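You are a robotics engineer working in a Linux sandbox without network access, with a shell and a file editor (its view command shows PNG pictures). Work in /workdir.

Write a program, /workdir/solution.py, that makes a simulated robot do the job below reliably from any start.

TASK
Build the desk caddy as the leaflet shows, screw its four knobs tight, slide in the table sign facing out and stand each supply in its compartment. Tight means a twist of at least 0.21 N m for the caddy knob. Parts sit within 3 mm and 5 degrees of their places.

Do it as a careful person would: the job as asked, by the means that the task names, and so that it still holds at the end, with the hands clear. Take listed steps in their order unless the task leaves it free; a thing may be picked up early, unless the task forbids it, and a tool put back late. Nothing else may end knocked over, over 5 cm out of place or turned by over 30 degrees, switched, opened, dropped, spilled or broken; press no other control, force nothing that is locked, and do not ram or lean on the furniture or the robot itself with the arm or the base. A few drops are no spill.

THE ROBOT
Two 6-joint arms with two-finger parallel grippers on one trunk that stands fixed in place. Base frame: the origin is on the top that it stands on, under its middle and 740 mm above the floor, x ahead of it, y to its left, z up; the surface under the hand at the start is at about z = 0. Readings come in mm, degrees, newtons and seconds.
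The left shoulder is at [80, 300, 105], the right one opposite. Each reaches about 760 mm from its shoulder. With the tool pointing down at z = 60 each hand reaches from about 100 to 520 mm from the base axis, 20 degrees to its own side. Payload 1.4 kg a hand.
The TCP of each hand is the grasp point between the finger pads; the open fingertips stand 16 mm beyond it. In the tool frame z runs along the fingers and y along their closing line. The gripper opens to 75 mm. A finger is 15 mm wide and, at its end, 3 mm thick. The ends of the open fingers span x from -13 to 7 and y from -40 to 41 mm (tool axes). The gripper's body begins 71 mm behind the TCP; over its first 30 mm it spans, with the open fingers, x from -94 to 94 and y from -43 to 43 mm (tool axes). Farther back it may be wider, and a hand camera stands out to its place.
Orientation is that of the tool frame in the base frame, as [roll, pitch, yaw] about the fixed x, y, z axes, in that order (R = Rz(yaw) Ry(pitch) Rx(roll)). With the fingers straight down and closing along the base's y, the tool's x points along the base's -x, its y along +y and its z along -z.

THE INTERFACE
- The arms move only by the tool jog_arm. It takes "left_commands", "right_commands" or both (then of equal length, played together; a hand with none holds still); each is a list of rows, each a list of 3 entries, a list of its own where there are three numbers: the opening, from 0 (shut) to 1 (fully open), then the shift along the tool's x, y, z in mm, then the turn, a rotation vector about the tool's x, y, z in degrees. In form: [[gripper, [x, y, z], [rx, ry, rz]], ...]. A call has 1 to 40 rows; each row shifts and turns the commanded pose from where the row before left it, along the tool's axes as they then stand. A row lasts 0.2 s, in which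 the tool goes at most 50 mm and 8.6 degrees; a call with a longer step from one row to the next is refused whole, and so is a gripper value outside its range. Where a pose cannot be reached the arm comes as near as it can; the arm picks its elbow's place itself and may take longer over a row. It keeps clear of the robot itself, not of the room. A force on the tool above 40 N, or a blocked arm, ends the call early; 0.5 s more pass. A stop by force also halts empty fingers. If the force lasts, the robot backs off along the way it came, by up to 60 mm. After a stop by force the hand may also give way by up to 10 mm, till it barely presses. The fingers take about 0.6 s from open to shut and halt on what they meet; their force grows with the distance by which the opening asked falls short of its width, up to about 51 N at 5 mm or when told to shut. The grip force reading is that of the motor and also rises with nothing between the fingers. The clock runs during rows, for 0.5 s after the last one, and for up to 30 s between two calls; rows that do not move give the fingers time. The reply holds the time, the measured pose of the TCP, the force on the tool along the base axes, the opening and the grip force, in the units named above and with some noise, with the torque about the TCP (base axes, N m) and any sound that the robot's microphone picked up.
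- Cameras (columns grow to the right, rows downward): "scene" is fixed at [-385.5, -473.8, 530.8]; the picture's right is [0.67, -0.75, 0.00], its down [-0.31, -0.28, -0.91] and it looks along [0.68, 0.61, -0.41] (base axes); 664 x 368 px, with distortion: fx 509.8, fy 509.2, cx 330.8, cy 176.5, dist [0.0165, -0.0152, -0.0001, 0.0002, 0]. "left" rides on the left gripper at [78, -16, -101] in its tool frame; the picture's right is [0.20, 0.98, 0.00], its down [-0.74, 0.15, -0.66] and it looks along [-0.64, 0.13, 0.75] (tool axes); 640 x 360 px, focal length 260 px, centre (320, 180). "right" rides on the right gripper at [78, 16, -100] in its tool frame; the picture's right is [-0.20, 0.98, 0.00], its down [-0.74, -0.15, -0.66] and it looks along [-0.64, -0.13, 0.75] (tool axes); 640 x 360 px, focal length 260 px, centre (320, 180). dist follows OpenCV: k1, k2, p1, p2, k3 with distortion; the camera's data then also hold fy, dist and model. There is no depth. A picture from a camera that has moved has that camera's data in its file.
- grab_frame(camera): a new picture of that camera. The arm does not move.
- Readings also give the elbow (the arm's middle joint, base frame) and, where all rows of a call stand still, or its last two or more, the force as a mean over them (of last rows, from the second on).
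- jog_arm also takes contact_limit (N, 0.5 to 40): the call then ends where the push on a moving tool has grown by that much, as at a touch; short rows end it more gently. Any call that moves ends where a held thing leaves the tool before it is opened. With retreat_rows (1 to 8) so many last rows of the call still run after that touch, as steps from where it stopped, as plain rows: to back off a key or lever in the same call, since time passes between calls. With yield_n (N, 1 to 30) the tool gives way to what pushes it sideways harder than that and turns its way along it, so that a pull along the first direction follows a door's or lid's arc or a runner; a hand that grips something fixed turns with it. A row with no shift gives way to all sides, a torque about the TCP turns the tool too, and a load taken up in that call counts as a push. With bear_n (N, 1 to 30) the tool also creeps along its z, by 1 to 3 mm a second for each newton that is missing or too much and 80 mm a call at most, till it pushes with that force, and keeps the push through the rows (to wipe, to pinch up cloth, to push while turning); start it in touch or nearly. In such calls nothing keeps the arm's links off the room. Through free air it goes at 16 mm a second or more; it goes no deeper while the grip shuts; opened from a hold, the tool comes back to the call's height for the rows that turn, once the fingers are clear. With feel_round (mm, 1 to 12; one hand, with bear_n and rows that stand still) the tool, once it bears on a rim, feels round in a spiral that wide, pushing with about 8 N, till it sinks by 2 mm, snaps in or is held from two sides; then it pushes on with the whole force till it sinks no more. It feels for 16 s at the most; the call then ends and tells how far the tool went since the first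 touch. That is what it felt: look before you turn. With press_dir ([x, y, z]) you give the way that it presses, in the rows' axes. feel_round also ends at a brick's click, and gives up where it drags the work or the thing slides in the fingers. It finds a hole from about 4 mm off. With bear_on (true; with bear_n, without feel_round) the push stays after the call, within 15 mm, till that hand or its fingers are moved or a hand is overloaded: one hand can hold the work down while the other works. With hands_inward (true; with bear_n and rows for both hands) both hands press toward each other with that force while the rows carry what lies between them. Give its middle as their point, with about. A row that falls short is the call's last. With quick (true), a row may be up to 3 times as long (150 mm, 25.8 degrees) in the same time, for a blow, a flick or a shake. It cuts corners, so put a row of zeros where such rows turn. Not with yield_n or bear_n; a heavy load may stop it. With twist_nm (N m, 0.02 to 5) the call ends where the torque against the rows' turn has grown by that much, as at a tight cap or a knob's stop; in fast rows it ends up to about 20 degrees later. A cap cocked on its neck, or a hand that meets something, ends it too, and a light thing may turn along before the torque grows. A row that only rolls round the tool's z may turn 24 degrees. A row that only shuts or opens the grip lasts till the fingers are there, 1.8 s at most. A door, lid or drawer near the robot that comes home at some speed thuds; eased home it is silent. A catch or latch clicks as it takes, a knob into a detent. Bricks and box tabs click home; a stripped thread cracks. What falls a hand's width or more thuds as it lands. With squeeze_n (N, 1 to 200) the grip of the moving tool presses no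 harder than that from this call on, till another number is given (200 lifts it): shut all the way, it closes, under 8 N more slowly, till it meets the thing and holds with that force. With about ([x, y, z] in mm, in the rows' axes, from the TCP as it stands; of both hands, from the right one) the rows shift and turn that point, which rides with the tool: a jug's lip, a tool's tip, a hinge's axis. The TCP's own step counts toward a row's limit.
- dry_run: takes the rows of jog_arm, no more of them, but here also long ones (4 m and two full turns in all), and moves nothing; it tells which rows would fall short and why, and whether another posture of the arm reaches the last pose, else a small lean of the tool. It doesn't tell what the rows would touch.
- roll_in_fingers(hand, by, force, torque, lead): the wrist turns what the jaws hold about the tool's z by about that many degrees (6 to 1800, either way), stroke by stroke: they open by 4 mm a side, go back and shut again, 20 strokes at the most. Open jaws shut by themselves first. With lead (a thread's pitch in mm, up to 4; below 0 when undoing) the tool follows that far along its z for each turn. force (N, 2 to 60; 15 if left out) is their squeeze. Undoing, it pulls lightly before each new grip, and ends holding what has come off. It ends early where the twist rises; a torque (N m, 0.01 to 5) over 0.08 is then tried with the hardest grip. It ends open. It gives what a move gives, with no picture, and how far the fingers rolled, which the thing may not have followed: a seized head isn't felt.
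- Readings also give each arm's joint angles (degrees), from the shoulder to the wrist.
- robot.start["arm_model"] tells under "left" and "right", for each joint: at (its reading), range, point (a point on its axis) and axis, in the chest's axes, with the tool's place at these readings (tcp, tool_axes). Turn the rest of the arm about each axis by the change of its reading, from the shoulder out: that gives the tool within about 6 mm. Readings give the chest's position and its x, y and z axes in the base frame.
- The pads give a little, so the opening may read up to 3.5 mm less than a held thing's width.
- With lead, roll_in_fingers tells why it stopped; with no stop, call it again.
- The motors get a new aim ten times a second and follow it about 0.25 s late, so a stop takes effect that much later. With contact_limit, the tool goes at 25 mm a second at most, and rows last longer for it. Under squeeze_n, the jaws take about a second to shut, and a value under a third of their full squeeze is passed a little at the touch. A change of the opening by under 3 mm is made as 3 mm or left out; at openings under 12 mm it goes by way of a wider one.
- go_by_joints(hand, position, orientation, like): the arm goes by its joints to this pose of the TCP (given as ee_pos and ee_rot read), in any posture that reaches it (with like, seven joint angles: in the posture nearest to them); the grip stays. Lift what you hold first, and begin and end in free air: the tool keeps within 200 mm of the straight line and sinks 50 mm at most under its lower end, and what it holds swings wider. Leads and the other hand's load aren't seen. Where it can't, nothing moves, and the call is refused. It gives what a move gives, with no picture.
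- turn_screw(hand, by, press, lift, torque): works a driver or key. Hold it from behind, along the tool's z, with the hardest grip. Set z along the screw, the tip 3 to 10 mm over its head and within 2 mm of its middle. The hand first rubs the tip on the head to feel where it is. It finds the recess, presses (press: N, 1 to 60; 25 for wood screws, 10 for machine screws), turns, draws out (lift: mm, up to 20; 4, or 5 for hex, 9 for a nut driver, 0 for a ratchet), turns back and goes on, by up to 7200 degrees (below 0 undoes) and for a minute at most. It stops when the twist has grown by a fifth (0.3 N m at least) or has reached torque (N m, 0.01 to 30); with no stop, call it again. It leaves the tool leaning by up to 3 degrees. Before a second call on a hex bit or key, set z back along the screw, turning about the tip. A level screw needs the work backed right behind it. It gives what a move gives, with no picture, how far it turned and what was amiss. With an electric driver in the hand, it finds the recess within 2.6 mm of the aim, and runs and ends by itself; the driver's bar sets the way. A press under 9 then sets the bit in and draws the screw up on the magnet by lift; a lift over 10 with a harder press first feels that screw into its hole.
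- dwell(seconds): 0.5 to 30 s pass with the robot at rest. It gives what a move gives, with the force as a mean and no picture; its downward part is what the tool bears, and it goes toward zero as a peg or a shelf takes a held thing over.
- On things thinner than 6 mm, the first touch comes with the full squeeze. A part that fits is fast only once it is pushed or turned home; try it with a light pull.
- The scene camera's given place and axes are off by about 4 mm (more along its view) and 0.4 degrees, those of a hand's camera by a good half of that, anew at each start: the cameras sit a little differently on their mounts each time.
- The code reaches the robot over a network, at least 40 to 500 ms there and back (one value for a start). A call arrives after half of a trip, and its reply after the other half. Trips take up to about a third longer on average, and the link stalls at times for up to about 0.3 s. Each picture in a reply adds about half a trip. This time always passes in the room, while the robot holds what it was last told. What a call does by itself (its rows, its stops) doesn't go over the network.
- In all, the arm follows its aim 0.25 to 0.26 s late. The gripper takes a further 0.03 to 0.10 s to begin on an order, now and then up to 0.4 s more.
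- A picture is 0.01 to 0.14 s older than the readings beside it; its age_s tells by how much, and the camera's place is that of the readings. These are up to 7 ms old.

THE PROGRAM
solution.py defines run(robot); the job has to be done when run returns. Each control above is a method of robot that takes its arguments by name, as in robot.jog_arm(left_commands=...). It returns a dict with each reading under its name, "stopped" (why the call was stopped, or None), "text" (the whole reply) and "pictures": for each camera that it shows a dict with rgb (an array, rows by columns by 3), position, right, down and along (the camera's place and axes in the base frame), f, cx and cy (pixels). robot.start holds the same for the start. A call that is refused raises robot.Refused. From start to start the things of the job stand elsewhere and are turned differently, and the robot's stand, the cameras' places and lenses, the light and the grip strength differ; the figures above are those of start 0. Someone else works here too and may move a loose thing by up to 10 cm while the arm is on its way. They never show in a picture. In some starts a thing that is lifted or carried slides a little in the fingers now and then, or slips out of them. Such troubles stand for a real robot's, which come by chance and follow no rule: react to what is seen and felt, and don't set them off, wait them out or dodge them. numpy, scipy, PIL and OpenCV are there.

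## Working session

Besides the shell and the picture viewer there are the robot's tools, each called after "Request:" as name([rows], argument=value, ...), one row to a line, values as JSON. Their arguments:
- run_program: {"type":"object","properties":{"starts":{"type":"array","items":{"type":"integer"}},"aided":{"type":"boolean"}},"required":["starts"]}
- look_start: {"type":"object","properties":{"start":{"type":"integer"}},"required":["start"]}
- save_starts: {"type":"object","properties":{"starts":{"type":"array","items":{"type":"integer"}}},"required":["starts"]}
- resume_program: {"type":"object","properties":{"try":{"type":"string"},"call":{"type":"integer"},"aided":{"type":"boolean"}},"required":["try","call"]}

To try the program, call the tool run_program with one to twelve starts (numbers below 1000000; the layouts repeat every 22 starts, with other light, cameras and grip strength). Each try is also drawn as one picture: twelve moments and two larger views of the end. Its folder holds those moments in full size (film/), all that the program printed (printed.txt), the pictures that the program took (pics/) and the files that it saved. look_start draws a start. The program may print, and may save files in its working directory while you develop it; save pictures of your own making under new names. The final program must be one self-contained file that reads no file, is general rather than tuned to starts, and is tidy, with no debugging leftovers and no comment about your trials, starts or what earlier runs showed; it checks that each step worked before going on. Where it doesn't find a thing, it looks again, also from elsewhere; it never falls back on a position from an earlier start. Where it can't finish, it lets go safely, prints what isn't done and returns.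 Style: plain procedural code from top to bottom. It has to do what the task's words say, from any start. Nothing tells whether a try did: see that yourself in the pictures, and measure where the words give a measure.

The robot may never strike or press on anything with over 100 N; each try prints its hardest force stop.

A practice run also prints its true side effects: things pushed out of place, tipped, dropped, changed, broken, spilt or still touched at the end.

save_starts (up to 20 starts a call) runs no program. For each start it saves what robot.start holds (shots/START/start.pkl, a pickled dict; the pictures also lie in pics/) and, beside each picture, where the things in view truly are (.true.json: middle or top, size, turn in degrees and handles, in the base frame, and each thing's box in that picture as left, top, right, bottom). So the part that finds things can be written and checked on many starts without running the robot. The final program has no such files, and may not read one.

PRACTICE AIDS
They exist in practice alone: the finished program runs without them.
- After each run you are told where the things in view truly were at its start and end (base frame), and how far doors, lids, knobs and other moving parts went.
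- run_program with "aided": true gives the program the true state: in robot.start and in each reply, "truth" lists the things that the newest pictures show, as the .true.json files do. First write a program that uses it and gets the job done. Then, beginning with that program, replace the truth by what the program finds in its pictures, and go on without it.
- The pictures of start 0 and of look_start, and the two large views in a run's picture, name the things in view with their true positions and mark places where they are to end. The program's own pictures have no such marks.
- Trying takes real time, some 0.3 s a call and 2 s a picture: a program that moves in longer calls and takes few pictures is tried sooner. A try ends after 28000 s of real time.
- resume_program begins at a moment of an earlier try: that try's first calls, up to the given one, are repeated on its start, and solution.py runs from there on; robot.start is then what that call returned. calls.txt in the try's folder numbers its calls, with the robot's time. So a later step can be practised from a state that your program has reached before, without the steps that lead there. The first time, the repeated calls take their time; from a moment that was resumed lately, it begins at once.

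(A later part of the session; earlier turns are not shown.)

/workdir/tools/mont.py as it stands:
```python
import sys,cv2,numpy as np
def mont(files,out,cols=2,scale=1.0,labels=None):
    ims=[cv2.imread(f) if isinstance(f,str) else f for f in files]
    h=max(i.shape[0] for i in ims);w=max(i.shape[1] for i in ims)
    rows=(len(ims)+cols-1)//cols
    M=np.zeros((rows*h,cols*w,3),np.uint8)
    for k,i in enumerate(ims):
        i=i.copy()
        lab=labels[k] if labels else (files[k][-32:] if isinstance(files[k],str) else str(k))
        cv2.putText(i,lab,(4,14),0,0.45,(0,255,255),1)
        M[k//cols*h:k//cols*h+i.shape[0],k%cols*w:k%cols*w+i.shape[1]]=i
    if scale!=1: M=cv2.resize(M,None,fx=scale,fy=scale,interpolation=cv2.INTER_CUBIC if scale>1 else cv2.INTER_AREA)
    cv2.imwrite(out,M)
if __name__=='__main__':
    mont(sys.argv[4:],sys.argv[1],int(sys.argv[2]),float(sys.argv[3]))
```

```bash
cd /workdir && cat src/h_planning.py
```

```text
# ---------------------------------------------------------------- choosing hand, grasp and seat

EASY, HARDEST = 2.7, 14
WAY_OUT, WAY_BACK, SHORT, LIFT, STROKE_STEP, PRESS = 12, 28, 22, 18, 7.0, 17
CADDY_OUTLINE = np.array([(x, y, 8) for x in range(-70, 71, 20) for y in range(-70, 71, 20) if 70 in (abs(x), abs(y))], float)


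def supposing(job, thing, **changes):
    """The job as it would be with the thing changed so, and that thing."""
    moved = dict(thing, **changes)
    things = [moved if t is thing else t for t in job["things"]]
    return dict(job, things=things, caddy=things[0]), moved


def tilt_of(tools):
    return np.degrees(np.arccos(np.clip(-tools[..., Z, Z], -1, 1)))


def failures_near(job, hand, q, degrees):
    """For each row of postures, how many of the earlier mishaps were this near to one of them."""
    return sum((np.abs(q - failed).max(2).min(1) < degrees for failed in job["failed at"][hand]), np.zeros(len(q)))


def forget_failures(job):
    job["failed at"] = {hand: [] for hand in SIDE}


def strain(job, hand, tools, width, ignore=None):
    """For each row of tool poses, how near it comes to the joints' limits, to things and to earlier mishaps; infinite if too near."""
    q = joints_to_reach(job, hand, tools)
    room, gap, failures = joint_room(q).min(1), np.zeros(len(q)), failures_near(job, hand, q, 7)
    within = (room > 1) & (failures < 3)
    if within.any():
        gaps, heights = clearance(job, hand, q[within].reshape(-1, 6), width, ignore=ignore)
        gap[within] = np.minimum(gaps, 4 * heights).reshape(within.sum(), -1).min(1)
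    chance = job["random"].uniform(0, min(job["troubles"], 4) / 2, len(q))
    near_limits = 1.5 * ramp(room, 16, 3) + 2 * ramp(room, 4, 1)
    near_things = (1 + job["troubles"]) * ramp(gap, 7 + min(job["troubles"], 4), 0)
    return np.where(gap > 0, near_limits + near_things + tilt_of(tools[:, 0]) / 50 + 2 * failures + chance, np.inf)


def eased(job, hand, tools, drop=0, room=6):
    """These tool poses, pitched about a point this far under the fingers where a joint would have less than this room."""
    pivot = -(np.expand_dims(drop, -1) * tools[..., Z, :3])[..., None, :]
    options = tools[..., None, :, :] @ pose(pivot, spin(Y, np.array([0, 4, -4, 8, -8, 12, -12, 16, -16, 21, -21.0]))) @ pose(-pivot)
    best = np.minimum(joint_room(joints_to_reach(job, hand, options)), room).argmax(-1)
    return np.take_along_axis(options, best[..., None, None, None], -3)[..., 0, :, :]


def backed_off(job, hand, at, distance, drop=0):
    """Tool poses back from these along the fingers, and more upward where the camera hangs low under the hand."""
    upward = ramp(-at[..., Z, X], 0.55, 0.95)
    return eased(job, hand, at @ pose(-distance * np.stack([upward, 0 * upward, 1 - upward / 2], -1)), drop)


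def drawn_up(job, hand, at, thing):
    """Tool poses after a thing is lifted and drawn back, away from the arm's root; one from a rack is only pitched about its foot."""
    out = (thing["pose"][:3, 3] - arm_root(hand)) * [1, 1, 0]
    away = pose(out / 4 * ramp(np.linalg.norm(out), 120, 90))
    return backed_off(job, hand, away @ raised(at, LIFT), 12, at[..., Z, 3] * thing["rack"])


def strain_to_take(job, hand, thing, grasps):
    at = thing["pose"] @ grasps
    before = backed_off(job, hand, at, thing["standoff"])
    eyes = (before @ job["mount"][hand])[:, None, :3, 3]
    sight_lines = eyes + np.linspace(0.3, 1, 20)[:, None] * (apply(thing["pose"], thing["marks"][0]) - eyes)
    hidden = ramp(gap_to_things(dict(job, racks=[]), sight_lines, np.zeros(20), thing), 12, 0)
    tools = np.stack([at, before, backed_off(job, hand, at, SHORT + 5), drawn_up(job, hand, at, thing)], 1)
    lever = np.abs(grasps[:, Z, 3] - thing["marks"][0, Z]) * np.hypot(*thing["pose"][:2, Z])
    cost = strain(supposing(job, thing, margin=-3)[0], hand, tools, thing["opening"])
    return cost + hidden + askew(thing, grasps) / 8 + lever / 15


def waiting_poses(job, hand, thing, seated):
    """Tool poses over those with a thing in its seat: one where it is clear of the caddy's contents and may lean, one near the rim."""
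    floor = thing["seats"][0][Z, 3]
    height = max(thing["entry"] + 20, job["caddy"]["model"]["bounds"][1][Z] + 10 - floor)
    return eased(job, hand, raised(seated, height), seated[..., Z, 3] - floor), raised(seated, thing["entry"] + 16)


def strain_to_seat(job, hand, thing, seats, grasps):
    """The strain for each seat with each grasp; the camera should see much of the caddy from over the seat."""
    tools, which = np.unique((seats[:, None] @ flattened(thing, grasps)).reshape(-1, 4, 4).round(5), axis=0, return_inverse=True)
    at, caddy = job["caddy"]["pose"] @ raised(tools, thing["release"]), job["caddy"]["pose"]
    over, near = waiting_poses(job, hand, thing, caddy @ tools)
    swung = [turned(raised(at, 25 * (n % 2)), angle) for n, angle in enumerate(thing["swing"] + thing["swing"][-1:])]
    cost = strain(job, hand, np.stack([at, over, near] + swung, 1), thing["thickness"] + WAY_OUT)
    cost += ramp(np.linalg.norm(at[:, :2, 3] - arm_root(hand)[:2], axis=1), 380, 560)
    seen = sight_of(over @ job["mount"][hand], open_view(job, hand, thing["thickness"]), apply(caddy, CADDY_OUTLINE)) > 0
    cost += 2 * ramp(seen.mean(1), 0.5, 0.15) + np.where((tilt_of(at) > thing["steepest"]) | (seen.mean(1) < 0.15), np.inf, 0)
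    return cost[which].reshape(len(seats), -1)


def is_in(thing):
    return thing["state"] in ("started", "built")


def free_seats(job, thing):
    taken = [t["seat"][:3, 3] for t in job["things"] if is_in(t) and t["name"] == thing["name"]]
    return np.array([s for s in thing["seats"] if all(np.linalg.norm(s[:3, 3] - place) > 20 for place in taken)])


def way_to_take(job, hand, thing, grasps):
    """The hand, the thing, those of the grasps by which it can take the thing, and their strain.

    The grasp in which a thing is held counts as the harder the more often it has failed.
    """
    if job["held"][hand]:
        return hand, thing, inv(thing["grip"])[None], np.full(1, 2.0 * thing["tries"])
    cost = strain_to_take(job, hand, thing, grasps)
    return hand, thing, grasps[np.isfinite(cost)], cost[np.isfinite(cost)]


def ways_to_take(job, things, grasps="grasps"):
    """The ways in which the hands can take one of the things, the easiest first; a thing that is held goes before all."""
    pairs = [(hand, held) for hand, held in job["held"].items() if held] or [(hand, t) for hand in job["hands"] for t in things]
    ways = [way_to_take(job, hand, thing, thing[grasps]) for hand, thing in pairs]
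    return sorted([way for way in ways if len(way[3])], key=lambda way: way[3].min())


def best_way(job, ways):
    """The least strain with which a thing can be built in, and the hand, thing, grasp and seat for it."""
    best = (np.inf,)
    for hand, thing, grasps, taking in ways:
        if taking.min(initial=np.inf) < best[0]:
            seats = free_seats(job, thing)
            cost = taking + strain_to_seat(job, hand, thing, seats, grasps)
            seat, grasp = np.unravel_index(cost.argmin(), cost.shape)
            if cost.min() < best[0]:
                best = (cost.min(), hand, thing, grasps[grasp], seats[seat])
    return best


def gap_on_table(job, points, ignore):
    """For each row of points near the table, the least gap to things, fixtures and whatever else lies about."""
    radii = np.zeros(points.shape[1])
    clutter = job["clutter"].query(points[..., :2])[0].min(1)
    return np.minimum.reduce([gap_to_things(job, points, radii, ignore), gap_to_fixtures(job, points, radii), clutter,
                              gap_to_balls(points, radii, COLUMN_BALLS[:, :3], COLUMN_BALLS[:, 3] + 25)])


def slide_path(start, goal):
    """Poses by which the caddy slides and turns from start to goal, both included."""
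    shift, turn = (goal - start)[:3, 3], wrap(yaw_of(goal) - yaw_of(start))
    shares = np.linspace(0, 1, int(max(np.linalg.norm(shift) / 8, abs(turn) / 4)) + 2)
    return pose(shares[:, None] * shift) @ turned(start, shares * turn)


def best_handle(job, goal):
    """The least strain with which the caddy can be slid to the goal, and the hand, part and grasp for it."""
    caddy, best = job["caddy"], (np.inf,)
    path = slide_path(caddy["pose"], goal)
    gaps = gap_on_table(job, apply(path, CADDY_OUTLINE), caddy)
    if gaps.min() < min(10, gaps[0] - 1):
        return best
    for hand in [hand for hand in job["hands"] if not job["held"][hand]]:
        for part in [t for t in job["things"] if t["state"] == "built" and len(t["handles"])]:
            grasps = part["seat"] @ part["handles"]
            along = path[::3] @ grasps[:, None]
            along = np.concatenate([along, (goal @ grasps)[:, None], raised(goal @ grasps, 50)[:, None]], 1)
            at = caddy["pose"] @ grasps
            cost = strain(job, hand, np.stack([at, backed_off(job, hand, at, part["standoff"])], 1), part["opening"])
            cost += strain(job, hand, along, part["opening"], caddy)
            if cost.min() < best[0]:
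                best = (cost.min(), hand, part, grasps[cost.argmin()])
    return best


def best_slide(job, strain_there, limit, least=0.0):
    """The best new pose for the caddy if, with the trouble of getting there, it makes a strain less than the limit."""
    caddy, best = job["caddy"], None
    goals = shifted(caddy["pose"], 70, 35, range(-150, 151, 30 if limit < HARDEST / 2 else 15))
    steps = offset(caddy["pose"], goals)
    trouble = 1 + np.linalg.norm(steps[:, :2], axis=1) / 50 + np.abs(steps[:, 5]) / 120
    for n in np.argsort(trouble)[1:]:
        if trouble[n] + least > limit:
            break
        handle = best_handle(job, goals[n])
        if np.isfinite(handle[0]):
            cost = trouble[n] + handle[0] / 3 + strain_there(supposing(job, caddy, pose=goals[n])[0])
            if cost < limit:
                limit, best = cost - 0.3, handle[1:] + (goals[n],)
    return limit, best


def strain_with_relay(job, things):
    """The least strain with which one of the things can be taken and, in another grasp if need be, built in."""
    for _, thing, _, taking in ways_to_take(job, things)[:1]:
        grasps = thing["grasps"]
        return taking.min() + best_way(job, [(hand, thing, grasps, np.zeros(len(grasps))) for hand in job["hands"]])[0]
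    return np.inf


def free_spots(job, thing, count, lying=False):
    """Poses for the thing: in its rack, or on bare parts of the table, drawn by chance."""
    if thing["rack"]:
        return turned(levelled(thing["taken at"], thing["rest"]), [0, 180])
    places = job["random"].uniform([40, -750, 0], [400, 750, 0], (40 * count, 3))
    places = places[gap_on_table(job, places[:, None] + [0, 0, 15], thing) > 55 + 30 * lying][:count]
    return pose(places, spin(Z, job["random"].uniform(0, 360, len(places)))) @ centred(thing, thing["rests"][lying])


def best_relay(job, ways, strain_there, limit, lying=False):
    """The best spot to put a thing on if, with the trouble of getting it there, that makes a strain less than the limit."""
    best = None
    for hand, thing, grasps, taking in [way for way in ways if job["held"][way[0]] or not way[1]["rack"]][:2]:
        spots = free_spots(job, thing, 300, lying)
        for spot in spots[np.argsort(np.linalg.norm((spots - job["caddy"]["pose"])[:, :2, 3], axis=1))[:150]]:
            there, moved = supposing(dict(job, held=dict.fromkeys(SIDE)), thing, pose=spot)
            bringing = 2 + taking * (not job["held"][hand]) + strain_to_take(there, hand, moved, flattened(thing, grasps))
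            if bringing.min() + 0.5 < limit:
                cost = bringing.min() + strain_there(there, moved)
                if cost < limit:
                    limit, best = cost - 0.3, (hand, thing, grasps[bringing.argmin()], spot)
    return limit, best


def strain_to_go_on(job, thing):
    return strain_with_relay(job, [thing])


def may_take(hand, q, width, room, gap):
    """Whether these postures keep this room to the joints' limits and this gap to the robot's own zones."""
    return (joint_room(q) > room) & (gap_to_zones(hand, q, width) > gap)


def best_stroke(job, knob):
    """The strain of the longest clockwise stroke round a knob on its stud, and the hand, knob and grasps along it."""
    grasps, strokes = turned(raised(knob["seat"] @ knob["grasps"][0], 1), np.arange(360, -360, -STROKE_STEP)), []
    tools = job["caddy"]["pose"] @ grasps
    for hand in job["hands"]:
        free = np.isfinite(strain(job, hand, np.stack([tools, raised(tools, knob["standoff"])], 1), knob["opening"]))
        for force, width, room in ((0, knob["thickness"] + WAY_BACK, 9), (PRESS, knob["thickness"], 4)):
            q = pressing(job, hand, tools, force)
            free &= may_take(hand, q, width, room, 9) & (failures_near(job, hand, q[:, None], 12) == 0)
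        strokes += [(50 / len(grasps[stretch]) + 0.4 * (hand != job["at work"]), hand, knob, grasps[stretch])
                    for stretch in ndimage.find_objects(ndimage.label(free)[0]) if len(grasps[stretch]) > 7]
    return min(strokes, key=lambda stroke: stroke[0], default=(np.inf,))


def tightening_plans(job, knobs):
    """Plans toward tightening the first of the knobs, the best last."""
    limit, *stroke = best_stroke(job, knobs[0])
    slide = best_slide(job, lambda there: best_stroke(there, knobs[0])[0], min(limit, HARDEST), 2)[1] if limit > 5 else None
    return [(tighten, stroke), (slide_caddy, slide)]


def easier_plans(job, ways, limit):
    """Plans to slide the caddy or to stand a thing elsewhere after which it is built in with less strain, the best last."""
    def after_slide(there):
        return best_way(there, [way_to_take(there, *way[:3]) for way in ways[:2]])[0]

    def after_relay(there, moved):
        return best_way(there, ways_to_take(there, [moved]))[0]

    limit, slide = best_slide(job, after_slide, limit, ways[0][3].min())
    return [(slide_caddy, slide), (relay, best_relay(job, ways, after_relay, limit)[1])]


def clearing_plans(job, things):
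    """Plans to get the caddy or a neighbour out of the way to one of the things, the best last."""
    def afterwards(there, *_):
        return strain_with_relay(there, things)

    neighbours = [t for t in standing_things(job)[1:] if t["name"] != things[0]["name"]
                  and np.linalg.norm((t["pose"] - things[0]["pose"])[:2, 3]) < 160]
    limit, slide = best_slide(job, afterwards, min(afterwards(job), HARDEST) + job["troubles"], 3)
    return [(slide_caddy, slide), (relay, best_relay(job, ways_to_take(job, neighbours), afterwards, limit)[1])]


def building_plans(job, things):
    """Plans toward building in one of the things, the best last."""
    ways = ways_to_take(job, things)
    limit, *way = best_way(job, ways)
    note("direct", things[0]["name"], limit)
    return [(build, way)] + (easier_plans(job, ways, min(limit, HARDEST)) if ways and limit > EASY else [])


def turning_plans(job, things):
    """A plan to lay one of the things that lies on its side where it can be stood up."""
    ways = [way for way in ways_to_take(job, things, "overhand") if is_lying(way[1])]
    return [(relay, best_relay(job, ways, strain_to_go_on, HARDEST + 6, lying=True)[1])]


def thinning_plans(job, things):
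    """A plan to stand what is nearest to the caddy or to the first of the things farther off."""
    def distance(thing):
        return min(np.linalg.norm(apply(t["pose"], middle)[:2] - thing["pose"][:2, 3]) - size
                   for t, middle, size in ((job["caddy"], np.zeros(3), 70), (things[0], things[0]["marks"][0], 0)))

    neighbours = [t for t in standing_things(job)[1:] if t is not things[0] and distance(t) < 130]
    ways = sorted(ways_to_take(job, neighbours), key=lambda way: distance(way[1]))
    return [(relay, best_relay(job, ways, lambda _, moved: 0 if distance(moved) > 130 else np.inf, HARDEST + 6)[1])]


def choose(job, things):
    """What to do next toward building in one of these things: a function and its arguments.

    Any other thing that a hand holds or that lies on the base is stood on the table first.
    Where there is no plan, postures that failed are allowed again and the things are now and then looked for anew.
    """
    started = [t for t in things if t["state"] == "started"]
    on_base = [t for t in standing_things(job) if is_lying(t) and grounded(job, apply(t["pose"], t["marks"]))[:, Z].any()]
    strays = [way for way in ways_to_take(job, on_base) if all(way[1] is not t for t in things)]
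    if strays:
        planners = [lambda *_: [(relay, best_relay(job, strays, strain_to_go_on, HARDEST)[1])]]
    else:
        planners = [tightening_plans] if started else [building_plans, clearing_plans, turning_plans]
    for planner in planners + [thinning_plans] * (job["troubles"] > 2):
        for action, plan in reversed(planner(job, started or things)):
            if plan:
                note("choice", planner.__name__, action.__name__, plan[0], plan[1]["name"], *((tilt_of(plan[2]), plan[3][:3, 3], yaw_of(plan[3] @ inv(plan[1]["rest"]))) if len(plan) > 3 else [len(plan[2])]))
                return action, plan
    forget_failures(job)
    for thing in things:
        if thing["state"] == "loose" and job["troubles"] % 4 == 1:
            thing["state"] = "lost"
    raise RuntimeError(f"no hand can get on with the {things[0]['name']}")
```

```bash
cd /workdir && cat src/z_main.py && grep -n "choice\|direct\|Trouble" runs/057_start495/notes.txt | cut -c1-200 | tail -50
```

```text
# ---------------------------------------------------------------- the job

def new_job(robot):
    caddy = dict(name="caddy", model=BASE, rest=np.eye(4), signs=np.zeros(1), rack=False, margin=0, state="lost")
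    job = {"robot": robot, "reading": robot.start, "random": np.random.default_rng(0), "troubles": 0,
           "caddy": caddy, "things": [caddy] + [dict(kind, state="lost", missing=False) for kind in KINDS for _ in range(kind["count"])],
           "racks": [], "hands": list(SIDE), "at work": None, "held": dict.fromkeys(SIDE),
           "error": dict.fromkeys(SIDE, arm_error(0 * USUAL_ERRORS)), "tint": dict.fromkeys(SIDE, USUAL_TINT),
           "opening": dict.fromkeys(SIDE, 75), "lead": dict.fromkeys(SIDE, np.zeros(6)), "aim known": dict.fromkeys(SIDE, False),
           "failed at": {hand: [] for hand in SIDE}, "aim": {}, "mount": {}}
    for hand in SIDE:
        picture = robot.start["pictures"][hand]
        axes = Rotation.from_matrix(np.array([picture["right"], picture["down"], picture["along"]]).T).as_matrix()
        job["mount"][hand] = inv(read_pose(robot.start, hand)) @ pose(picture["position"], axes)
        job["aim"][hand] = motor_joints(job, hand)
    return job


def attempt(job, action, *arguments):
    """Runs an action and recovers from a mishap; tells whether it went without one."""
    try:
        action(job, *arguments)
        return True
    except (RuntimeError, job["robot"].Refused) as trouble:
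        print("Trouble:", trouble)
        if action is not recover:
            attempt(job, recover)
        return False


def recover(job):
    """After a mishap, notes whether the hand still has its thing, lets go of anything else and lifts the hand clear."""
    hand = job["at work"]
    if hand:
        job["failed at"][hand].append(job["aim"][hand])
        thing, width = job["held"][hand], job["reading"][hand + "_gripper_width"]
        if thing and width < max(1.2, thing["thickness"] - 5):
            job["held"][hand], thing["state"] = None, "lost"
        elif thing and thing["state"] == "threaded":
            job["held"][hand] = None
            build_in(job, thing, thing["seat"], "started")
        if not job["held"][hand] and job["opening"][hand] == 0 and width > 1.2:
            set_opening(job, hand, width + WAY_OUT, rest=3)
        start = true_pose(job, hand, job["aim"][hand])
        path = straight_path(job, hand, start, raised(start, np.clip(150 - start[Z, 3], 5, 70)), 10)
        drive(job, hand, path[np.minimum.accumulate(joint_room(path)) > 1])


def advance(job, things):
    """Does the next action toward building in one of these things; a lost one is looked for at once and again at last."""
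    for thing in [job["caddy"]] + things:
        if thing["state"] == "lost" and (thing is job["caddy"] or not thing["missing"] or all(t["missing"] for t in things)):
            thing["missing"] = True
            search(job, thing)
        thing["missing"] = thing["state"] == "lost"
    for thing in pushed_aside(job):
        thing["state"] = "lost"
        search(job, thing)
    action, plan = choose(job, [t for t in things if t["state"] != "lost"])
    action(job, *plan)


def build_one(job, things):
    """Builds in one of these things, trying again after mishaps; tells whether that worked."""
    job["troubles"] = 0
    forget_failures(job)
    for _ in range(60):
        checkpoint(job, "before " + things[0]["name"])
        job["troubles"] += not attempt(job, advance, things)
        if any(t["state"] == "built" for t in things):
            return True
        if job["troubles"] > 8:
            break
    return False


def do_step(job, kinds):
    """Builds in all things of these kinds; tells whether they are all in."""
    names = [kind["name"] for kind in kinds]
    while True:
        left = [t for t in job["things"] if t["name"] in names and t["state"] != "built"]
        if not left or not build_one(job, left):
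            return not left


def put_away(job, hand):
    """Sets down what the hand still holds."""
    spots = free_spots(job, job["held"][hand], 300)
    tools = spots @ inv(job["held"][hand]["grip"])
    set_down(job, hand, spots[strain(job, hand, np.stack([tools, raised(tools, 50)], 1), 50).argmin()])


def finish_job(job):
    """Frees and parks the hands; a plate that does not go back into its rack is left on the table."""
    for hand in sorted(SIDE, key=lambda hand: hand != job["at work"]):
        for tries in range(4):
            if job["held"][hand]:
                if tries > 1:
                    job["held"][hand].update(rack=False, rests=[np.eye(4)])
                attempt(job, put_away, hand)
        any(attempt(job, park, hand) for _ in range(2))
    left = [t["name"] for t in job["things"][1:] if t["state"] != "built"]
    print("Not done: " + ", ".join(left) if left else "The caddy is built and filled.")


def run(robot):
    job = new_job(robot)
    if any(attempt(job, survey) for _ in range(3)):
        for kinds in STEPS:
            if not do_step(job, kinds):
                break
    finish_job(job)
1524:[531 865s] choice building_plans build left knob 0.0 [54.  54.  72.6] 135.0
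1555:[561 912s] choice tightening_plans tighten left knob 34
1620:[633 1059s] direct knob 0.95
1621:[633 1059s] choice building_plans build left knob 0.0 [-54.  -54.   72.6] 75.0
1656:[666 1105s] choice tightening_plans tighten left knob 34
1724:[740 1262s] choice tightening_plans tighten left knob 34
1738:[755 1280s] direct knob inf
1739:[755 1280s] choice building_plans relay right knob 0.0 [111.12 118.38   0.  ] -154.41
1761:[784 1346s] direct knob 1.13
1762:[784 1346s] choice building_plans build left knob 0.0 [-54.   54.   72.6] 105.0
1793:[816 1395s] choice tightening_plans tighten left knob 34
1856:[887 1544s] direct knob inf
1857:[887 1544s] choice building_plans relay right knob 20.0 [148.75 146.35   0.  ] -135.68
1880:[918 1615s] direct knob 1.34
1881:[918 1615s] choice building_plans build left knob 0.0 [ 54.  -54.   72.6] 165.0
1920:[954 1673s] choice tightening_plans tighten left knob 35
1976:[1018 1816s] direct table sign inf
1977:[1018 1816s] choice building_plans slide_caddy left blue wall 10.0 [228.11 242.38   1.13] 113.27
1987:[1033 1846s] direct table sign 2.88
1988:[1033 1846s] choice building_plans build left table sign 15.0 [  0.   -58.45  38.  ] -180.0
2022:[1063 1895s] direct glue bottle 2.34
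2023:[1063 1895s] choice building_plans build left glue bottle 15.0 [25. 25. 10.] -45.0
2035:[1075 1914s] direct glue bottle 3.66
2036:[1075 1914s] choice building_plans build left glue bottle 14.55 [25. 25. 10.] -60.0
2058:[1094 1943s] direct crayon tube inf
2059:[1094 1943s] choice building_plans slide_caddy left yellow wall 10.0 [231.97 239.08  -0.38] -2.26
2069:[1108 1994s] direct crayon tube 3.98
2070:[1108 1994s] choice building_plans build left crayon tube 30.0 [-25. -25.  10.] 15.0
2112:[1145 2061s] direct glue stick inf
2113:[1145 2061s] choice building_plans slide_caddy left yellow wall 10.0 [203.69 202.31   0.4 ] -47.39
2126:[1161 2118s] direct glue stick 4.45
2127:[1161 2118s] choice building_plans build right glue stick 30.0 [ 25. -25.  10.] 75.0
2162:[1196 2201s] direct pencil tube inf
2163:[1196 2201s] Trouble: no hand can get on with the pencil tube
2165:[1197 2232s] direct pencil tube inf
2166:[1197 2232s] Trouble: no hand can get on with the pencil tube
2192:[1220 2294s] direct pencil tube inf
2193:[1220 2294s] Trouble: no hand can get on with the pencil tube
2195:[1221 2321s] direct pencil tube inf
2196:[1221 2321s] Trouble: no hand can get on with the pencil tube
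2198:[1222 2348s] direct pencil tube inf
2199:[1222 2348s] Trouble: no hand can get on with the pencil tube
2201:[1223 2379s] direct pencil tube inf
2202:[1223 2379s] Trouble: no hand can get on with the pencil tube
2226:[1246 2440s] direct pencil tube inf
2227:[1246 2440s] Trouble: no hand can get on with the pencil tube
2229:[1247 2472s] direct pencil tube inf
2230:[1247 2472s] Trouble: no hand can get on with the pencil tube
2232:[1248 2503s] direct pencil tube inf
2233:[1248 2503s] Trouble: no hand can get on with the pencil tube
```

```bash
cd /workdir && cat dev/off.py dev/z9.py dev/map.py && ls runs/057_start495 | head -50 && cat runs/057_start495/printed.txt | tail -20
```

```text
import glob,sys,pickle
sys.path.insert(0,'/workdir/tools')
from mont import mont
for f in sorted(glob.glob('/workdir/src/*.py')): exec(compile(open(f).read(),f,'exec'))
np.set_printoptions(precision=2,suppress=True,linewidth=190)
def note(*a): print(*[round(float(x),2) if isinstance(x,(float,np.floating)) else x for x in a])
def checkpoint(*a): pass
def rundir(r): return sorted(glob.glob(f'/workdir/runs/{r}*'))[0]
def log(r): return pickle.load(open(rundir(r)+'/log.pkl','rb'))
def ck(r,c): return pickle.load(open(rundir(r)+f'/ck_{c}.pkl','rb'))
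def toview(d):
    rgb=cv2.imdecode(d['png'],1);v=dict(rgb=rgb,like=colour_maps(rgb,d.get('tint',USUAL_TINT)),focal=d['f'],centre=d['c'],camera=d['camera'],hand=d['hand'],joints=d['joints'],tool=d['tool'],fingers=finger_model(d['width']),things=d['things'],width=d['width'])
    v['free']=d['free'] if 'free' in d else open_view(dict(mount={d['hand']:inv(d['tool'])@d['camera']},held={d['hand']:None}),d['hand'],d['width']);return v
def views(r,calls=None): return {l[1]:toview(l[2]) for l in log(r) if l[0]=='view' and (calls is None or l[1] in calls)}
def draw(view,bodies=(),s=2,crop=None,gamma=.8):
    im=cv2.resize(np.clip(255*(view['rgb']/255)**gamma,0,255).astype(np.uint8)[...,::-1],None,fx=s,fy=s,interpolation=cv2.INTER_CUBIC)
    for n,b in enumerate(bodies):
        E=visible_edges(view,[b]+[c for c in bodies if c is not b]) if len(b['model']['points']) else None
        for p,N in zip((project(view,apply(b['pose'],E['points']))+.5)*s-.5,E['normals']):
            t=np.array([N[1],-N[0]])*s*.4;cv2.line(im,tuple(np.round((p-t)*8).astype(int)),tuple(np.round((p+t)*8).astype(int)),(255,0,255),1,cv2.LINE_AA,3)
    im=im[::-1,::-1].copy()
    if crop: x,y,a,b=crop;im=im[max(0,int((y-b)*s)):int((y+b)*s),max(0,int((x-a)*s)):int((x+a)*s)].copy()
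    return im
def classes(view):
    pal=np.array([[120,160,120],[120,190,230],[30,70,140],[0,0,255],[0,255,255],[0,255,0],[255,0,0],[200,200,0],[255,255,255],[0,140,255],[255,0,160],[60,60,60],[0,0,0]],float)
    M=view['like'].astype(float);return (pal[M.argmax(0)]*M.max(0)[...,None]).astype(np.uint8)[::-1,::-1].copy()
class Fake:
    def __init__(s,n): s.start=pickle.load(open(f'/workdir/shots/{n}/start.pkl','rb'))
def pfit(builder,p0,cases,rounds=4,prior=2.0,leeway=(3,3,3,2,2,2)):
    """cases: [view,pose,other bodies]; fits the builder's parameters and every pose"""
    from scipy.spatial import cKDTree
    p=np.array(p0,float);n=len(p)
    for it in range(rounds):
        M=builder(*p);P=[builder(*(p+.1*e)) for e in np.eye(n)];H=np.eye(n)/prior**2;g=(np.array(p0)-p)/prior**2;res=[]
        for c in cases:
            v=c[0];b=dict(model=M,pose=c[1]);B=[b]+c[2];fit(v,B,leeway,stages=ROUGH_TO_FINE[(0 if it==0 else 3):]);c[1]=b['pose']
            E=visible_edges(v,B);px=project(v,apply(b['pose'],E['points']));sh,cl=match_by_contrast(v,px,E,2.5 if it<rounds-2 else 1.5)
            w=cl/(1+(sh/.7)**2);J=[]
            def allpts(m):
                eye=apply(inv(b['pose']),v['camera'][:3,3]);pts=[m['points']];ds=[m['directions']]
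                for x,y,r,z0,z1,_ in m['cylinders']:
                    dx,dy=eye[:2]-(x,y)
                    if np.hypot(dx,dy)>1.2*r and z1-z0>=2:
                        hs=spaced(z0,z1,m['step'])[:,None]*[0,0,1]
                        for a in np.arctan2(dy,dx)+np.arccos(r/np.hypot(dx,dy))*np.array([1,-1]): pts.append([x+r*np.cos(a),y+r*np.sin(a),0]+hs);ds.append(np.tile([0,0,1.],(len(hs),1)))
                return np.vstack(pts),np.vstack(ds)
            A,D=allpts(M);d0=D[cKDTree(A).query(E['points'])[1]]
            for m in P:
                A2,D2=allpts(m);k=cKDTree(np.c_[A2,10*D2]).query(np.c_[E['points'],10*d0])[1];dl=A2[k]-E['points'];dl-=(dl*(d0+D2[k])/2).sum(1)[:,None]*(d0+D2[k])/2;dl[np.linalg.norm(dl,axis=1)>.3]=0
                J.append(((project(v,apply(b['pose'],E['points']+dl))-px)*E['normals']).sum(1)/.1)
            for e in np.eye(6): J.append(((project(v,apply(nudge(b['pose'],.01*e),E['points']))-px)*E['normals']).sum(1)/.01)
            J=np.array(J).T;A_=J.T@(J*w[:,None])*4;A_[n:,n:]+=np.diag(1/np.square(leeway));b_=J.T@(w*sh)*4
            K=A_[:n,n:]@np.linalg.inv(A_[n:,n:]);H+=A_[:n,:n]-K@A_[n:,:n];g+=b_[:n]-K@b_[n:];res.append(np.sqrt((w*sh**2).sum()/w.sum()))
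        p=p+np.linalg.solve(H,g);print(p,'sd',np.sqrt(np.diag(np.linalg.inv(H))),'rms',np.mean(res).round(2))
    return p
def th(v,n): return next(t for t in v['things'] if t['name']==n)
def fing(v): return dict(model=v['fingers'],pose=v['tool'])
import json
def old_survey(r):
    job=pickle.load(open(sorted(glob.glob(rundir(r)+'/ck_*.pkl'))[0],'rb'));V=[]
    for c,v in views(r).items():
        if v['width']<5 and v['joints'][3]<100 and v['hand'] in (job['hands'] if len(job['hands'])==2 else ['left']): v['call']=c;place_camera(job,v);V.append(v)
    job['tint']={}
    for h in {v['hand'] for v in V}: measure_tint(job,[v for v in V if v['hand']==h])
    return job,V
def true_things(n):
    out={}
    for f in glob.glob(f'/workdir/shots/{n}/**/*.true.json',recursive=True):
        d=json.load(open(f))
        for t in (d if isinstance(d,list) else d['things']): out[t['name'],tuple(np.round(t['centre']))]=t
    return list(out.values())
def ortho(V,step=2.5):
    P=table_places(step);F=P.reshape(-1,3);acc=np.zeros(P.shape);W=np.zeros(P.shape[:2])
    for v in V:
        w=(sight_of(v['camera'],v['free'],F).reshape(P.shape[:2]))**3;acc+=w[...,None]*sample(v['rgb'],project(v,P));W+=w
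    return (acc/(W[...,None]+1e-9))[::-1,::-1,::-1].astype(np.uint8).copy()
def run_truth(r):
    out={}
    for l in log(r):
        if l[0]=='call':
            for t in l[4].get('truth') or []: out[t['name'],tuple(np.round(t['centre']))]=t
    return list(out.values())
def report(job,tr):
    pairs=[]
    for t in job['things']:
        key=t['name'].split()[0].replace('caddy','base');c=[u for u in tr if key in u['name'] and (key!='glue' or t['name'] in u['name'])]
        if t['state']=='lost': print('  LOST',t['name'],[u['centre'] for u in c]);continue
        if not c: print('  ?',t['name'],t['pose'][:2,3]);continue
        pairs.append((t,min(c,key=lambda u:np.linalg.norm(t['pose'][:2,3]-u['centre'][:2]))))
    A=np.array([t['pose'][:3,3] for t,u in pairs]);B=np.array([u['centre'] for t,u in pairs])
    x=least_squares(lambda x:(apply(upright(x[0],x[1],0,x[2]),A)-B)[:,:2].ravel(),[0,0,0.],loss='cauchy',f_scale=4).x;D=np.linalg.norm((apply(upright(x[0],x[1],0,x[2]),A)-B)[:,:2],axis=1);print('  frame',x,'median',np.median(D).round(1))
    for (t,u),d in zip(pairs,D):
        a=wrap(yaw_of(t['pose'])+x[2]-u['yaw'],360 if len(t['signs'])>1 else 180) if has_heading(t) else 0
        if d>10 or abs(a)>8: print('  OFF',t['name'],t['pose'][:2,3],u['centre'],round(d),round(a),t['signs'])
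def relinked(job):
    for t in job['things'][1:]: t.update({a:b for a,b in [k for k in KINDS if k['name']==t['name']][0].items() if a!='signs'})
    return job
def last_ck(r,call):
    return relinked(ck(r,max(c for c in (int(f.split('_')[-1][:-4]) for f in glob.glob(rundir(r)+'/ck_*.pkl')) if c<=call)))
def gaps_by_term(job,hand,q,width):
    q=q[None];(c,r),(L,lr)=arm_balls(job,hand,q,width);out=[]
    for nm,C,R in (('hand',c,r),('link',L,lr)):
        for t in standing_things(job)+job['racks']:
            g=[gap_to_thing(t,C[:,i:i+1],R[i:i+1])[0] for i in range(len(R))];out.append((min(g),nm,int(np.argmin(g)),t.get('name','rack')))
        out+=[(gap_to_room(job,C,R)[0],nm,'room'),(gap_to_balls(C,R,MAST_BALLS[:,:3],MAST_BALLS[:,3])[0],nm,'mast')]
        for k,(a,b) in enumerate(arm_balls(job,other(hand),PARKED,75)): out.append((gap_to_balls(C,R,a,b)[0],nm,'parked',k))
    out+=[(gap_to_balls(c,r,COLUMN_BALLS[:,:3],COLUMN_BALLS[:,3])[0],'column'),(gap_to_balls(c,r,L[:,:5],lr[:5])[0],'self')]
    return [(round(float(o[0]),1),)+o[1:] for o in sorted(out,key=lambda o:o[0])[:5]]
exec(open('/workdir/dev/off.py').read())
import time
def relink2(job):
    relinked(job);job['caddy']['model']=joined([(BASE,np.eye(4))]+[(t['model'],t['seat']) for t in job['things'] if is_in(t)]);return job
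if 'z9' in sys.argv[0]:
  for a in sys.argv[2:]:
    r,c=a.split(':');job=relink2(ck(r,int(c)));t=[t for t in job['things'] if t['name'].startswith(sys.argv[1]) and t['state']!='built'][0]
    print('---',a,job['caddy']['pose'][:2,3],yaw_of(job['caddy']['pose']),job['hands'],job['troubles'],t['pose'][:3,3])
    for hand in job['hands']:
        cost=strain_to_take(job,hand,t,t['grasps']);print(hand,'take',np.isfinite(cost).sum(),cost.min())
        s=strain_to_seat(job,hand,t,free_seats(job,t),t['grasps']);print(hand,'seat',np.isfinite(s).sum(),s.min(),'both',(s+cost).min())
        for what,T in (('take',t['pose']@t['grasps']),('seat',(job['caddy']['pose']@free_seats(job,t)[:,None]@t['grasps']).reshape(-1,4,4))):
            q=joints_to_reach(job,hand,T);ok=(joint_room(q)>1)&(tilt_of(T)<(t['steepest'] if what=='seat' else 99))
            if ok.any():
                w=t['opening'] if what=='take' else t['thickness']+WAY_OUT
                j=supposing(job,t,margin=-3)[0] if what=='take' else job
                g=clearance(j,hand,q[ok],w)[0]
                for n in np.argsort(-g)[:3]: print('  ',what,round(g[n],1),q[ok][n],round(float(tilt_of(T[ok][n]))),gap_to_zones(hand,q[ok][n][None],w),gaps_by_term(j,hand,q[ok][n],w)[:3])
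exec(open('/workdir/dev/off.py').read())
# map.py RUN ck,ck : top view of what is believed
def top(job,s=.8):
    im=np.full((int(900*s),int(1500*s),3),255,np.uint8);c=job['caddy']['pose'][1,3]
    px=lambda p:np.stack([(750-(p[...,1]-c))*s,(750-p[...,0])*s],-1).astype(np.int32)
    for p in px(job['clutter'].data): cv2.circle(im,tuple(map(int,p)),2,(170,170,170),-1)
    y,f=job['far edge'];cv2.polylines(im,[px(np.c_[f,y])],False,(0,0,255),1)
    for t in job['racks']+[t for t in job['things'] if t['state']=='loose']:
        P=px(apply(t['pose'],t['model']['points']));cv2.polylines(im,[cv2.convexHull(P)],True,(200,0,0) if 'name' in t else (0,100,180),1)
        if 'name' in t: cv2.putText(im,t['name'][:10],tuple(map(int,P.mean(0)+[8,-8])),0,.4,(0,0,0),1)
    cv2.line(im,*[tuple(map(int,p)) for p in px(apply(job['caddy']['pose'],np.array([[-40,-60,0],[40,-60,0.]])))],(0,0,255),3)
    for h in SIDE: cv2.circle(im,tuple(map(int,px(arm_root(h)))),30,(0,150,0),1)
    return im[:,int(250*s):int(1250*s)]
if __name__=='__main__' and 'map.py' in sys.argv[0]:
    cv2.imwrite('/workdir/v/v2.png',np.hstack([top(ck(sys.argv[1],int(c))) for c in sys.argv[2].split(',')]))
calls.txt
ck_1018.pkl
ck_1033.pkl
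ck_1050.pkl
ck_1063.pkl
ck_1075.pkl
ck_1078.pkl
ck_1094.pkl
ck_1108.pkl
ck_1127.pkl
ck_1145.pkl
ck_1161.pkl
ck_1180.pkl
ck_1196.pkl
ck_1197.pkl
ck_1198.pkl
ck_1221.pkl
ck_1222.pkl
ck_1223.pkl
ck_1224.pkl
ck_1247.pkl
ck_1248.pkl
ck_144.pkl
ck_161.pkl
ck_177.pkl
ck_192.pkl
ck_214.pkl
ck_231.pkl
ck_251.pkl
ck_264.pkl
ck_279.pkl
ck_301.pkl
ck_316.pkl
ck_334.pkl
ck_351.pkl
ck_371.pkl
ck_388.pkl
ck_415.pkl
ck_428.pkl
ck_445.pkl
ck_463.pkl
ck_478.pkl
ck_496.pkl
ck_513.pkl
ck_531.pkl
ck_546.pkl
ck_561.pkl
ck_633.pkl
ck_649.pkl
ck_666.pkl
[1196] Trouble: no hand can get on with the pencil tube
[1197] Trouble: no hand can get on with the pencil tube
[1220] Trouble: no hand can get on with the pencil tube
[1221] Trouble: no hand can get on with the pencil tube
[1222] Trouble: no hand can get on with the pencil tube
[1223] Trouble: no hand can get on with the pencil tube
[1246] Trouble: no hand can get on with the pencil tube
[1247] Trouble: no hand can get on with the pencil tube
[1248] Trouble: no hand can get on with the pencil tube
[1253] Not done: pencil tube
```

```bash
cd /workdir && python3 dev/z9.py pencil 057_start495:1196 2>&1 | cut -c1-250; python3 dev/map.py 057_start495 1094,1196; cat src/bb_kinds.py
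```

```text
--- 057_start495:1196 [203.68 197.96] -46.48203461074342 ['left', 'right'] 0 [120.01 -58.72   0.  ]
left take 72 0.29999999999999993
left seat 0 inf both inf
   take 11.6 [ 52.68  25.61 102.77  64.99  36.63  75.71] 55 [72.72] [(8.6, 'hand', 2, 'pencil tube'), (37.6, 'hand', 16, 'rack'), (46.5, 'hand', 33, 'rack')]
   take 11.6 [ 52.68  11.62 122.    38.2   36.66 102.07] 55 [68.3] [(8.6, 'hand', 2, 'pencil tube'), (39.1, 'hand', 16, 'rack'), (40.8, 'hand', 33, 'rack')]
   take 11.5 [ 54.9   21.48 101.58  64.78  46.16  81.3 ] 45 [72.78] [(8.5, 'hand', 19, 'pencil tube'), (56.1, 'hand', 16, 'rack'), (61.8, 'hand', 16, 'caddy')]
   seat 6.3 [  9.9  -25.4  127.93  80.32  91.16  96.82] 0 [50.19] [(6.3, 'hand', 2, 'caddy'), (66.7, 'self'), (75.6, 'column')]
   seat 6.3 [  9.9  -25.4  127.93  80.32  91.16  96.82] 0 [50.19] [(6.3, 'hand', 2, 'caddy'), (66.7, 'self'), (75.6, 'column')]
   seat 6.3 [  9.9  -25.4  127.93  80.32  91.16  96.82] 0 [50.19] [(6.3, 'hand', 2, 'caddy'), (66.7, 'self'), (75.6, 'column')]
right take 93 0.29999999999999993
right seat 0 inf both inf
   take 11.8 [ 47.22  27.68 106.13  80.81  57.37  40.75] 45 [70.4] [(8.8, 'hand', 2, 'pencil tube'), (17.7, 'hand', 16, 'rack'), (33.6, 'hand', 16, 'rack')]
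   take 11.6 [ 40.38  22.98 110.66  85.84  46.33  43.14] 55 [92.43] [(8.6, 'hand', 19, 'pencil tube'), (48.0, 'hand', 16, 'rack'), (65.0, 'hand', 16, 'rack')]
   take 11.6 [ 32.78   0.52 135.3   61.23  35.67  73.  ] 55 [45.97] [(8.6, 'hand', 19, 'pencil tube'), (88.1, 'hand', 'mast'), (91.6, 'hand', 16, 'rack')]
   seat 1.7 [75.35 51.32 35.97 64.22 96.61 18.46] 30 [66.36] [(1.7, 'hand', 19, 'caddy'), (71.4, 'link', 'parked', 0), (76.6, 'hand', 'parked', 0)]
   seat 1.7 [75.35 51.32 35.97 64.22 96.61 18.46] 30 [66.36] [(1.7, 'hand', 19, 'caddy'), (71.4, 'link', 'parked', 0), (76.6, 'hand', 'parked', 0)]
   seat 1.7 [75.35 51.32 35.97 64.22 96.61 18.46] 30 [66.36] [(1.7, 'hand', 19, 'caddy'), (71.4, 'link', 'parked', 0), (76.6, 'hand', 'parked', 0)]
# ---------------------------------------------------------------- the parts and supplies

def grasp_at(point, yaw=0, tilt=0, back=0):
    """The tool's pose in a thing's frame, with the middle of the pads at this point or back from it."""
    return pose(point, spin(Z, yaw) @ spin(Y, -tilt) @ DOWN) @ pose([2, 0, -back])


def grasps_round(height, step, tilts=(-55, -45, -30, -15, 0, 15, 30, 45, 55, 62)):
    return [grasp_at([0, 0, height], yaw, tilt, 9 * (abs(tilt) > 40)) for yaw in range(0, 360, step) for tilt in tilts]


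def leaning(grasps, degrees):
    """The grasps with the hand leaning out of the pads' plane, about the fingertips."""
    tips, across = pose((grasps @ [0, 0, 12, 1])[..., :3]), np.cross([0, 0, 1], grasps[..., :3, Y])
    return tips @ pose(R=Rotation.from_rotvec(across * np.expand_dims(degrees, -1), degrees=True).as_matrix()) @ inv(tips) @ grasps


def is_round(thing):
    return len(thing["model"]["low"]) == 0


def flattened(thing, grasps):
    """The grasps as they are once the thing has turned to lie flat between the pads."""
    grasps = leaning(grasps, np.degrees(np.arcsin(grasps[..., Z, Y])))
    turn = 0.0 if is_round(thing) else wrap(np.degrees(np.arctan2(grasps[..., Y, Y], grasps[..., X, Y])), 90)
    return pose(R=spin(Z, -turn)) @ grasps


def askew(thing, grasps):
    """By how many degrees the thing has to turn between the closing pads."""
    return np.degrees(np.linalg.norm((grasps - flattened(thing, grasps))[..., :3, Y], axis=-1))


def grasps_across(height, xs=(0,), y=0, centred=False):
    """Grasps by the faces of a plate; a centred one has the fingers' broad part in the middle, not their pads."""
    return [upright(x, y, 0, yaw) @ grasp_at([(0.32 * tilt - 9.9) * centred, 0, height], 0, tilt)
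            for x in xs for yaw in (0, 180) for tilt in ((10, 20, 30) if centred else (-15, 0, 10, 20, 30))]


def kind(name, model, marks, grasps, thickness, seats, entry, count=1, look_alike=1,
         rack=False, topples=False, handles=(), squeeze=200, steepest=35, swing=(), release=0, slack=1.8, margin=0, way_in=20):
    """What is known about one kind of thing.

    marks are points inside it, and look_alike counts the turns at which it looks much the same.
    It is found standing, in a rack or by itself, or, if it topples, also on its side, to be turned by an overhand grasp.
    seats are its places in the caddy; it begins to go in at entry above them and is let go within slack of release.
    There the hand may tilt by steepest and must be able to turn by swing.
    handles are grasps by which it can move the caddy once it is built in.
    A hand that passes it keeps off by margin more than usual; one that takes it comes opened by way_in more than it is thick.
    """
    rests = [pose([0, 0, RACK_FLOOR * rack])] + [pose([0, 0, thickness / 2], spin(Y, 90))] * topples
    return dict(name=name, model=model, marks=np.array(marks, float), colours=set(model["colours"]) - {OTHER},
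                grasps=np.array(grasps), overhand=np.array(grasps_round(marks[0][Z] - 5, 180, (-104, -90, -76, 76, 90, 104))),
                thickness=thickness, opening=thickness + way_in, seats=np.array(seats), entry=entry, count=count,
                signs=np.zeros(look_alike), rack=rack, rests=rests, handles=np.array(handles),
                squeeze=squeeze, steepest=steepest, swing=swing, release=release, slack=slack, margin=margin,
                standoff=model["bounds"][1][Z] - grasps[0][Z, 3] + 42)


def centred(thing, rest):
    """The thing resting so, with its first mark over the origin."""
    return pose(apply(rest, thing["marks"][0]) * [-1, -1, 0]) @ rest


def rack_of(plate):
    """The part of a rack in which this plate stands."""
    reach = plate["model"]["bounds"][1][X] + 8
    return dict(model=make_model([(-reach, reach, -14, 14, -RACK_FLOOR, 13, BROWN)], step=20), pose=plate["pose"], margin=0)


def plate_marks(middle=44):
    return [(0, 0, middle)] + [(x, 0, z) for x in (-40, -15, 15, 40) for z in (36, 52)]


def wall_kind(name, colour, turn, grasps):
    return kind(name + " wall", WALL[colour], plate_marks(), grasps, 8.8, [upright(0, 0, 0, turn) @ upright(0, -STUD, FLOOR)],
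                62.6, look_alike=2, rack=True, handles=grasps_across(56, (-24, 24), centred=True) if colour != RED else ())


def supply_kind(name, model, colour, height, x, y):
    return kind(name, model, [(0, 0, z) for z in (55, 20, 32, 44, 98)],
                grasps_round(height, 15) + grasps_round(56, 180, (-62, -55, -45, 45, 55, 62)),
                2 * model["cylinders"][:, 2].max(), [upright(x, y, FLOOR, turn) for turn in range(0, 360, 15)], 62,
                topples=True, squeeze=15, slack=6, margin=5) | {"colours": {colour}}


RACK_FLOOR = 5.0
RACK_MARKS = [(x, y, 4) for x in (-22, 0, 22) for y in (-8, 8)]
POSTS = [kind("post", POST, [(0, 0, z) for z in (45, 30, 56)] + [(x, y, 50) for x in (-8, 8) for y in (-8, 8)],
              grasps_round(56, 90) + [grasp_at([0, 0, 59], yaw + turn, tilt, back) for yaw in range(0, 360, 90) for turn in (0, -12, 12)
                                      for tilt, back in ((-30, 13), (-35, 13), (-40, 13), (30, 4), (50, 4), (58, 4))],
              24, [upright(x, y, POCKET_FLOOR, 90 * k) for k, (x, y) in enumerate(CORNERS)], 73.5,
              count=4, look_alike=4, topples=True, handles=grasps_round(56, 90, (-30, -15, 0, 15, 30, 45)))]
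WALLS = [wall_kind("red", RED, 0, grasps_across(53.5, y=2.2, centred=True))] + [
    wall_kind(name, colour, turn, grasps_across(46, y=2.2)) for name, colour, turn in
    (("yellow", YELLOW, 90), ("green", GREEN, 180), ("blue", BLUE, 270))]
LOWERS = [kind("lower divider", LOWER, plate_marks(24), grasps_across(44), 4,
               [upright(0, 0, FLOOR, turn) for turn in (0, 180)], 62, rack=True)]
UPPERS = [kind("upper divider", UPPER, plate_marks(), grasps_across(50, (-25, 25), centred=True), 4,
               [upright(0, 0, FLOOR, turn) for turn in (90, 270)], 62, rack=True)]
KNOBS = [kind("knob", KNOB, [(0, 0, 8)] + [(x, y, 7) for x in (-6, 6) for y in (-6, 6)],
              [grasp_at([0, 0, height], yaw, tilt, 12) @ pose([-2, 0, 0]) for yaw in range(0, 360, 15)
               for tilt, height in ((0, 8), (20, 8), (40, 8), (-20, 9), (-30, 10), (-40, 11))], 27.6,
              [upright(x, y, RIM + 0.6, turn) for x, y in CORNERS for turn in range(0, 360, 15)], 7.4,
              count=4, steepest=5, swing=(-25, -50, -75, -100))]
SIGNS = [kind("table sign", SIGN, [(x, 0, z) for x in (0, -17, 17) for z in (42, 28)],
              [grasp_at([0, 0, 34], yaw, tilt, 17) @ pose([-4, 0, 0]) for yaw in (0, 180) for tilt in (-15, 0, 15, 30)]
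              + [leaning(upright(0, 0, 0, yaw) @ grasp_at([x, 0, z], 0, tilt, 16), lean) for x, z in ((0, 41), (10, 41), (18, 42))
                 for yaw in (0, 180) for tilt in (-22, -28, -34, -39) for lean in (-9, -6, 0, 6, 9)], 3,
              [upright(0, -58.45, 38)], 34.3, look_alike=2, rack=True, steepest=42, release=4, way_in=9)]
SUPPLIES = [supply_kind("glue bottle", BOTTLE, TEAL, 82, 25, 25),
            supply_kind("crayon tube", CRAYONS, ORANGE, 88, -25, -25),
            supply_kind("glue stick", STICK, PURPLE, 95, 25, -25),
            supply_kind("pencil tube", PENCILS, BLACK, 98, -25, 25)]
STEPS = [POSTS, WALLS, LOWERS, UPPERS, KNOBS, SIGNS] + [[supply] for supply in SUPPLIES]
KINDS = SUPPLIES + WALLS + UPPERS + LOWERS + SIGNS + POSTS + KNOBS
```

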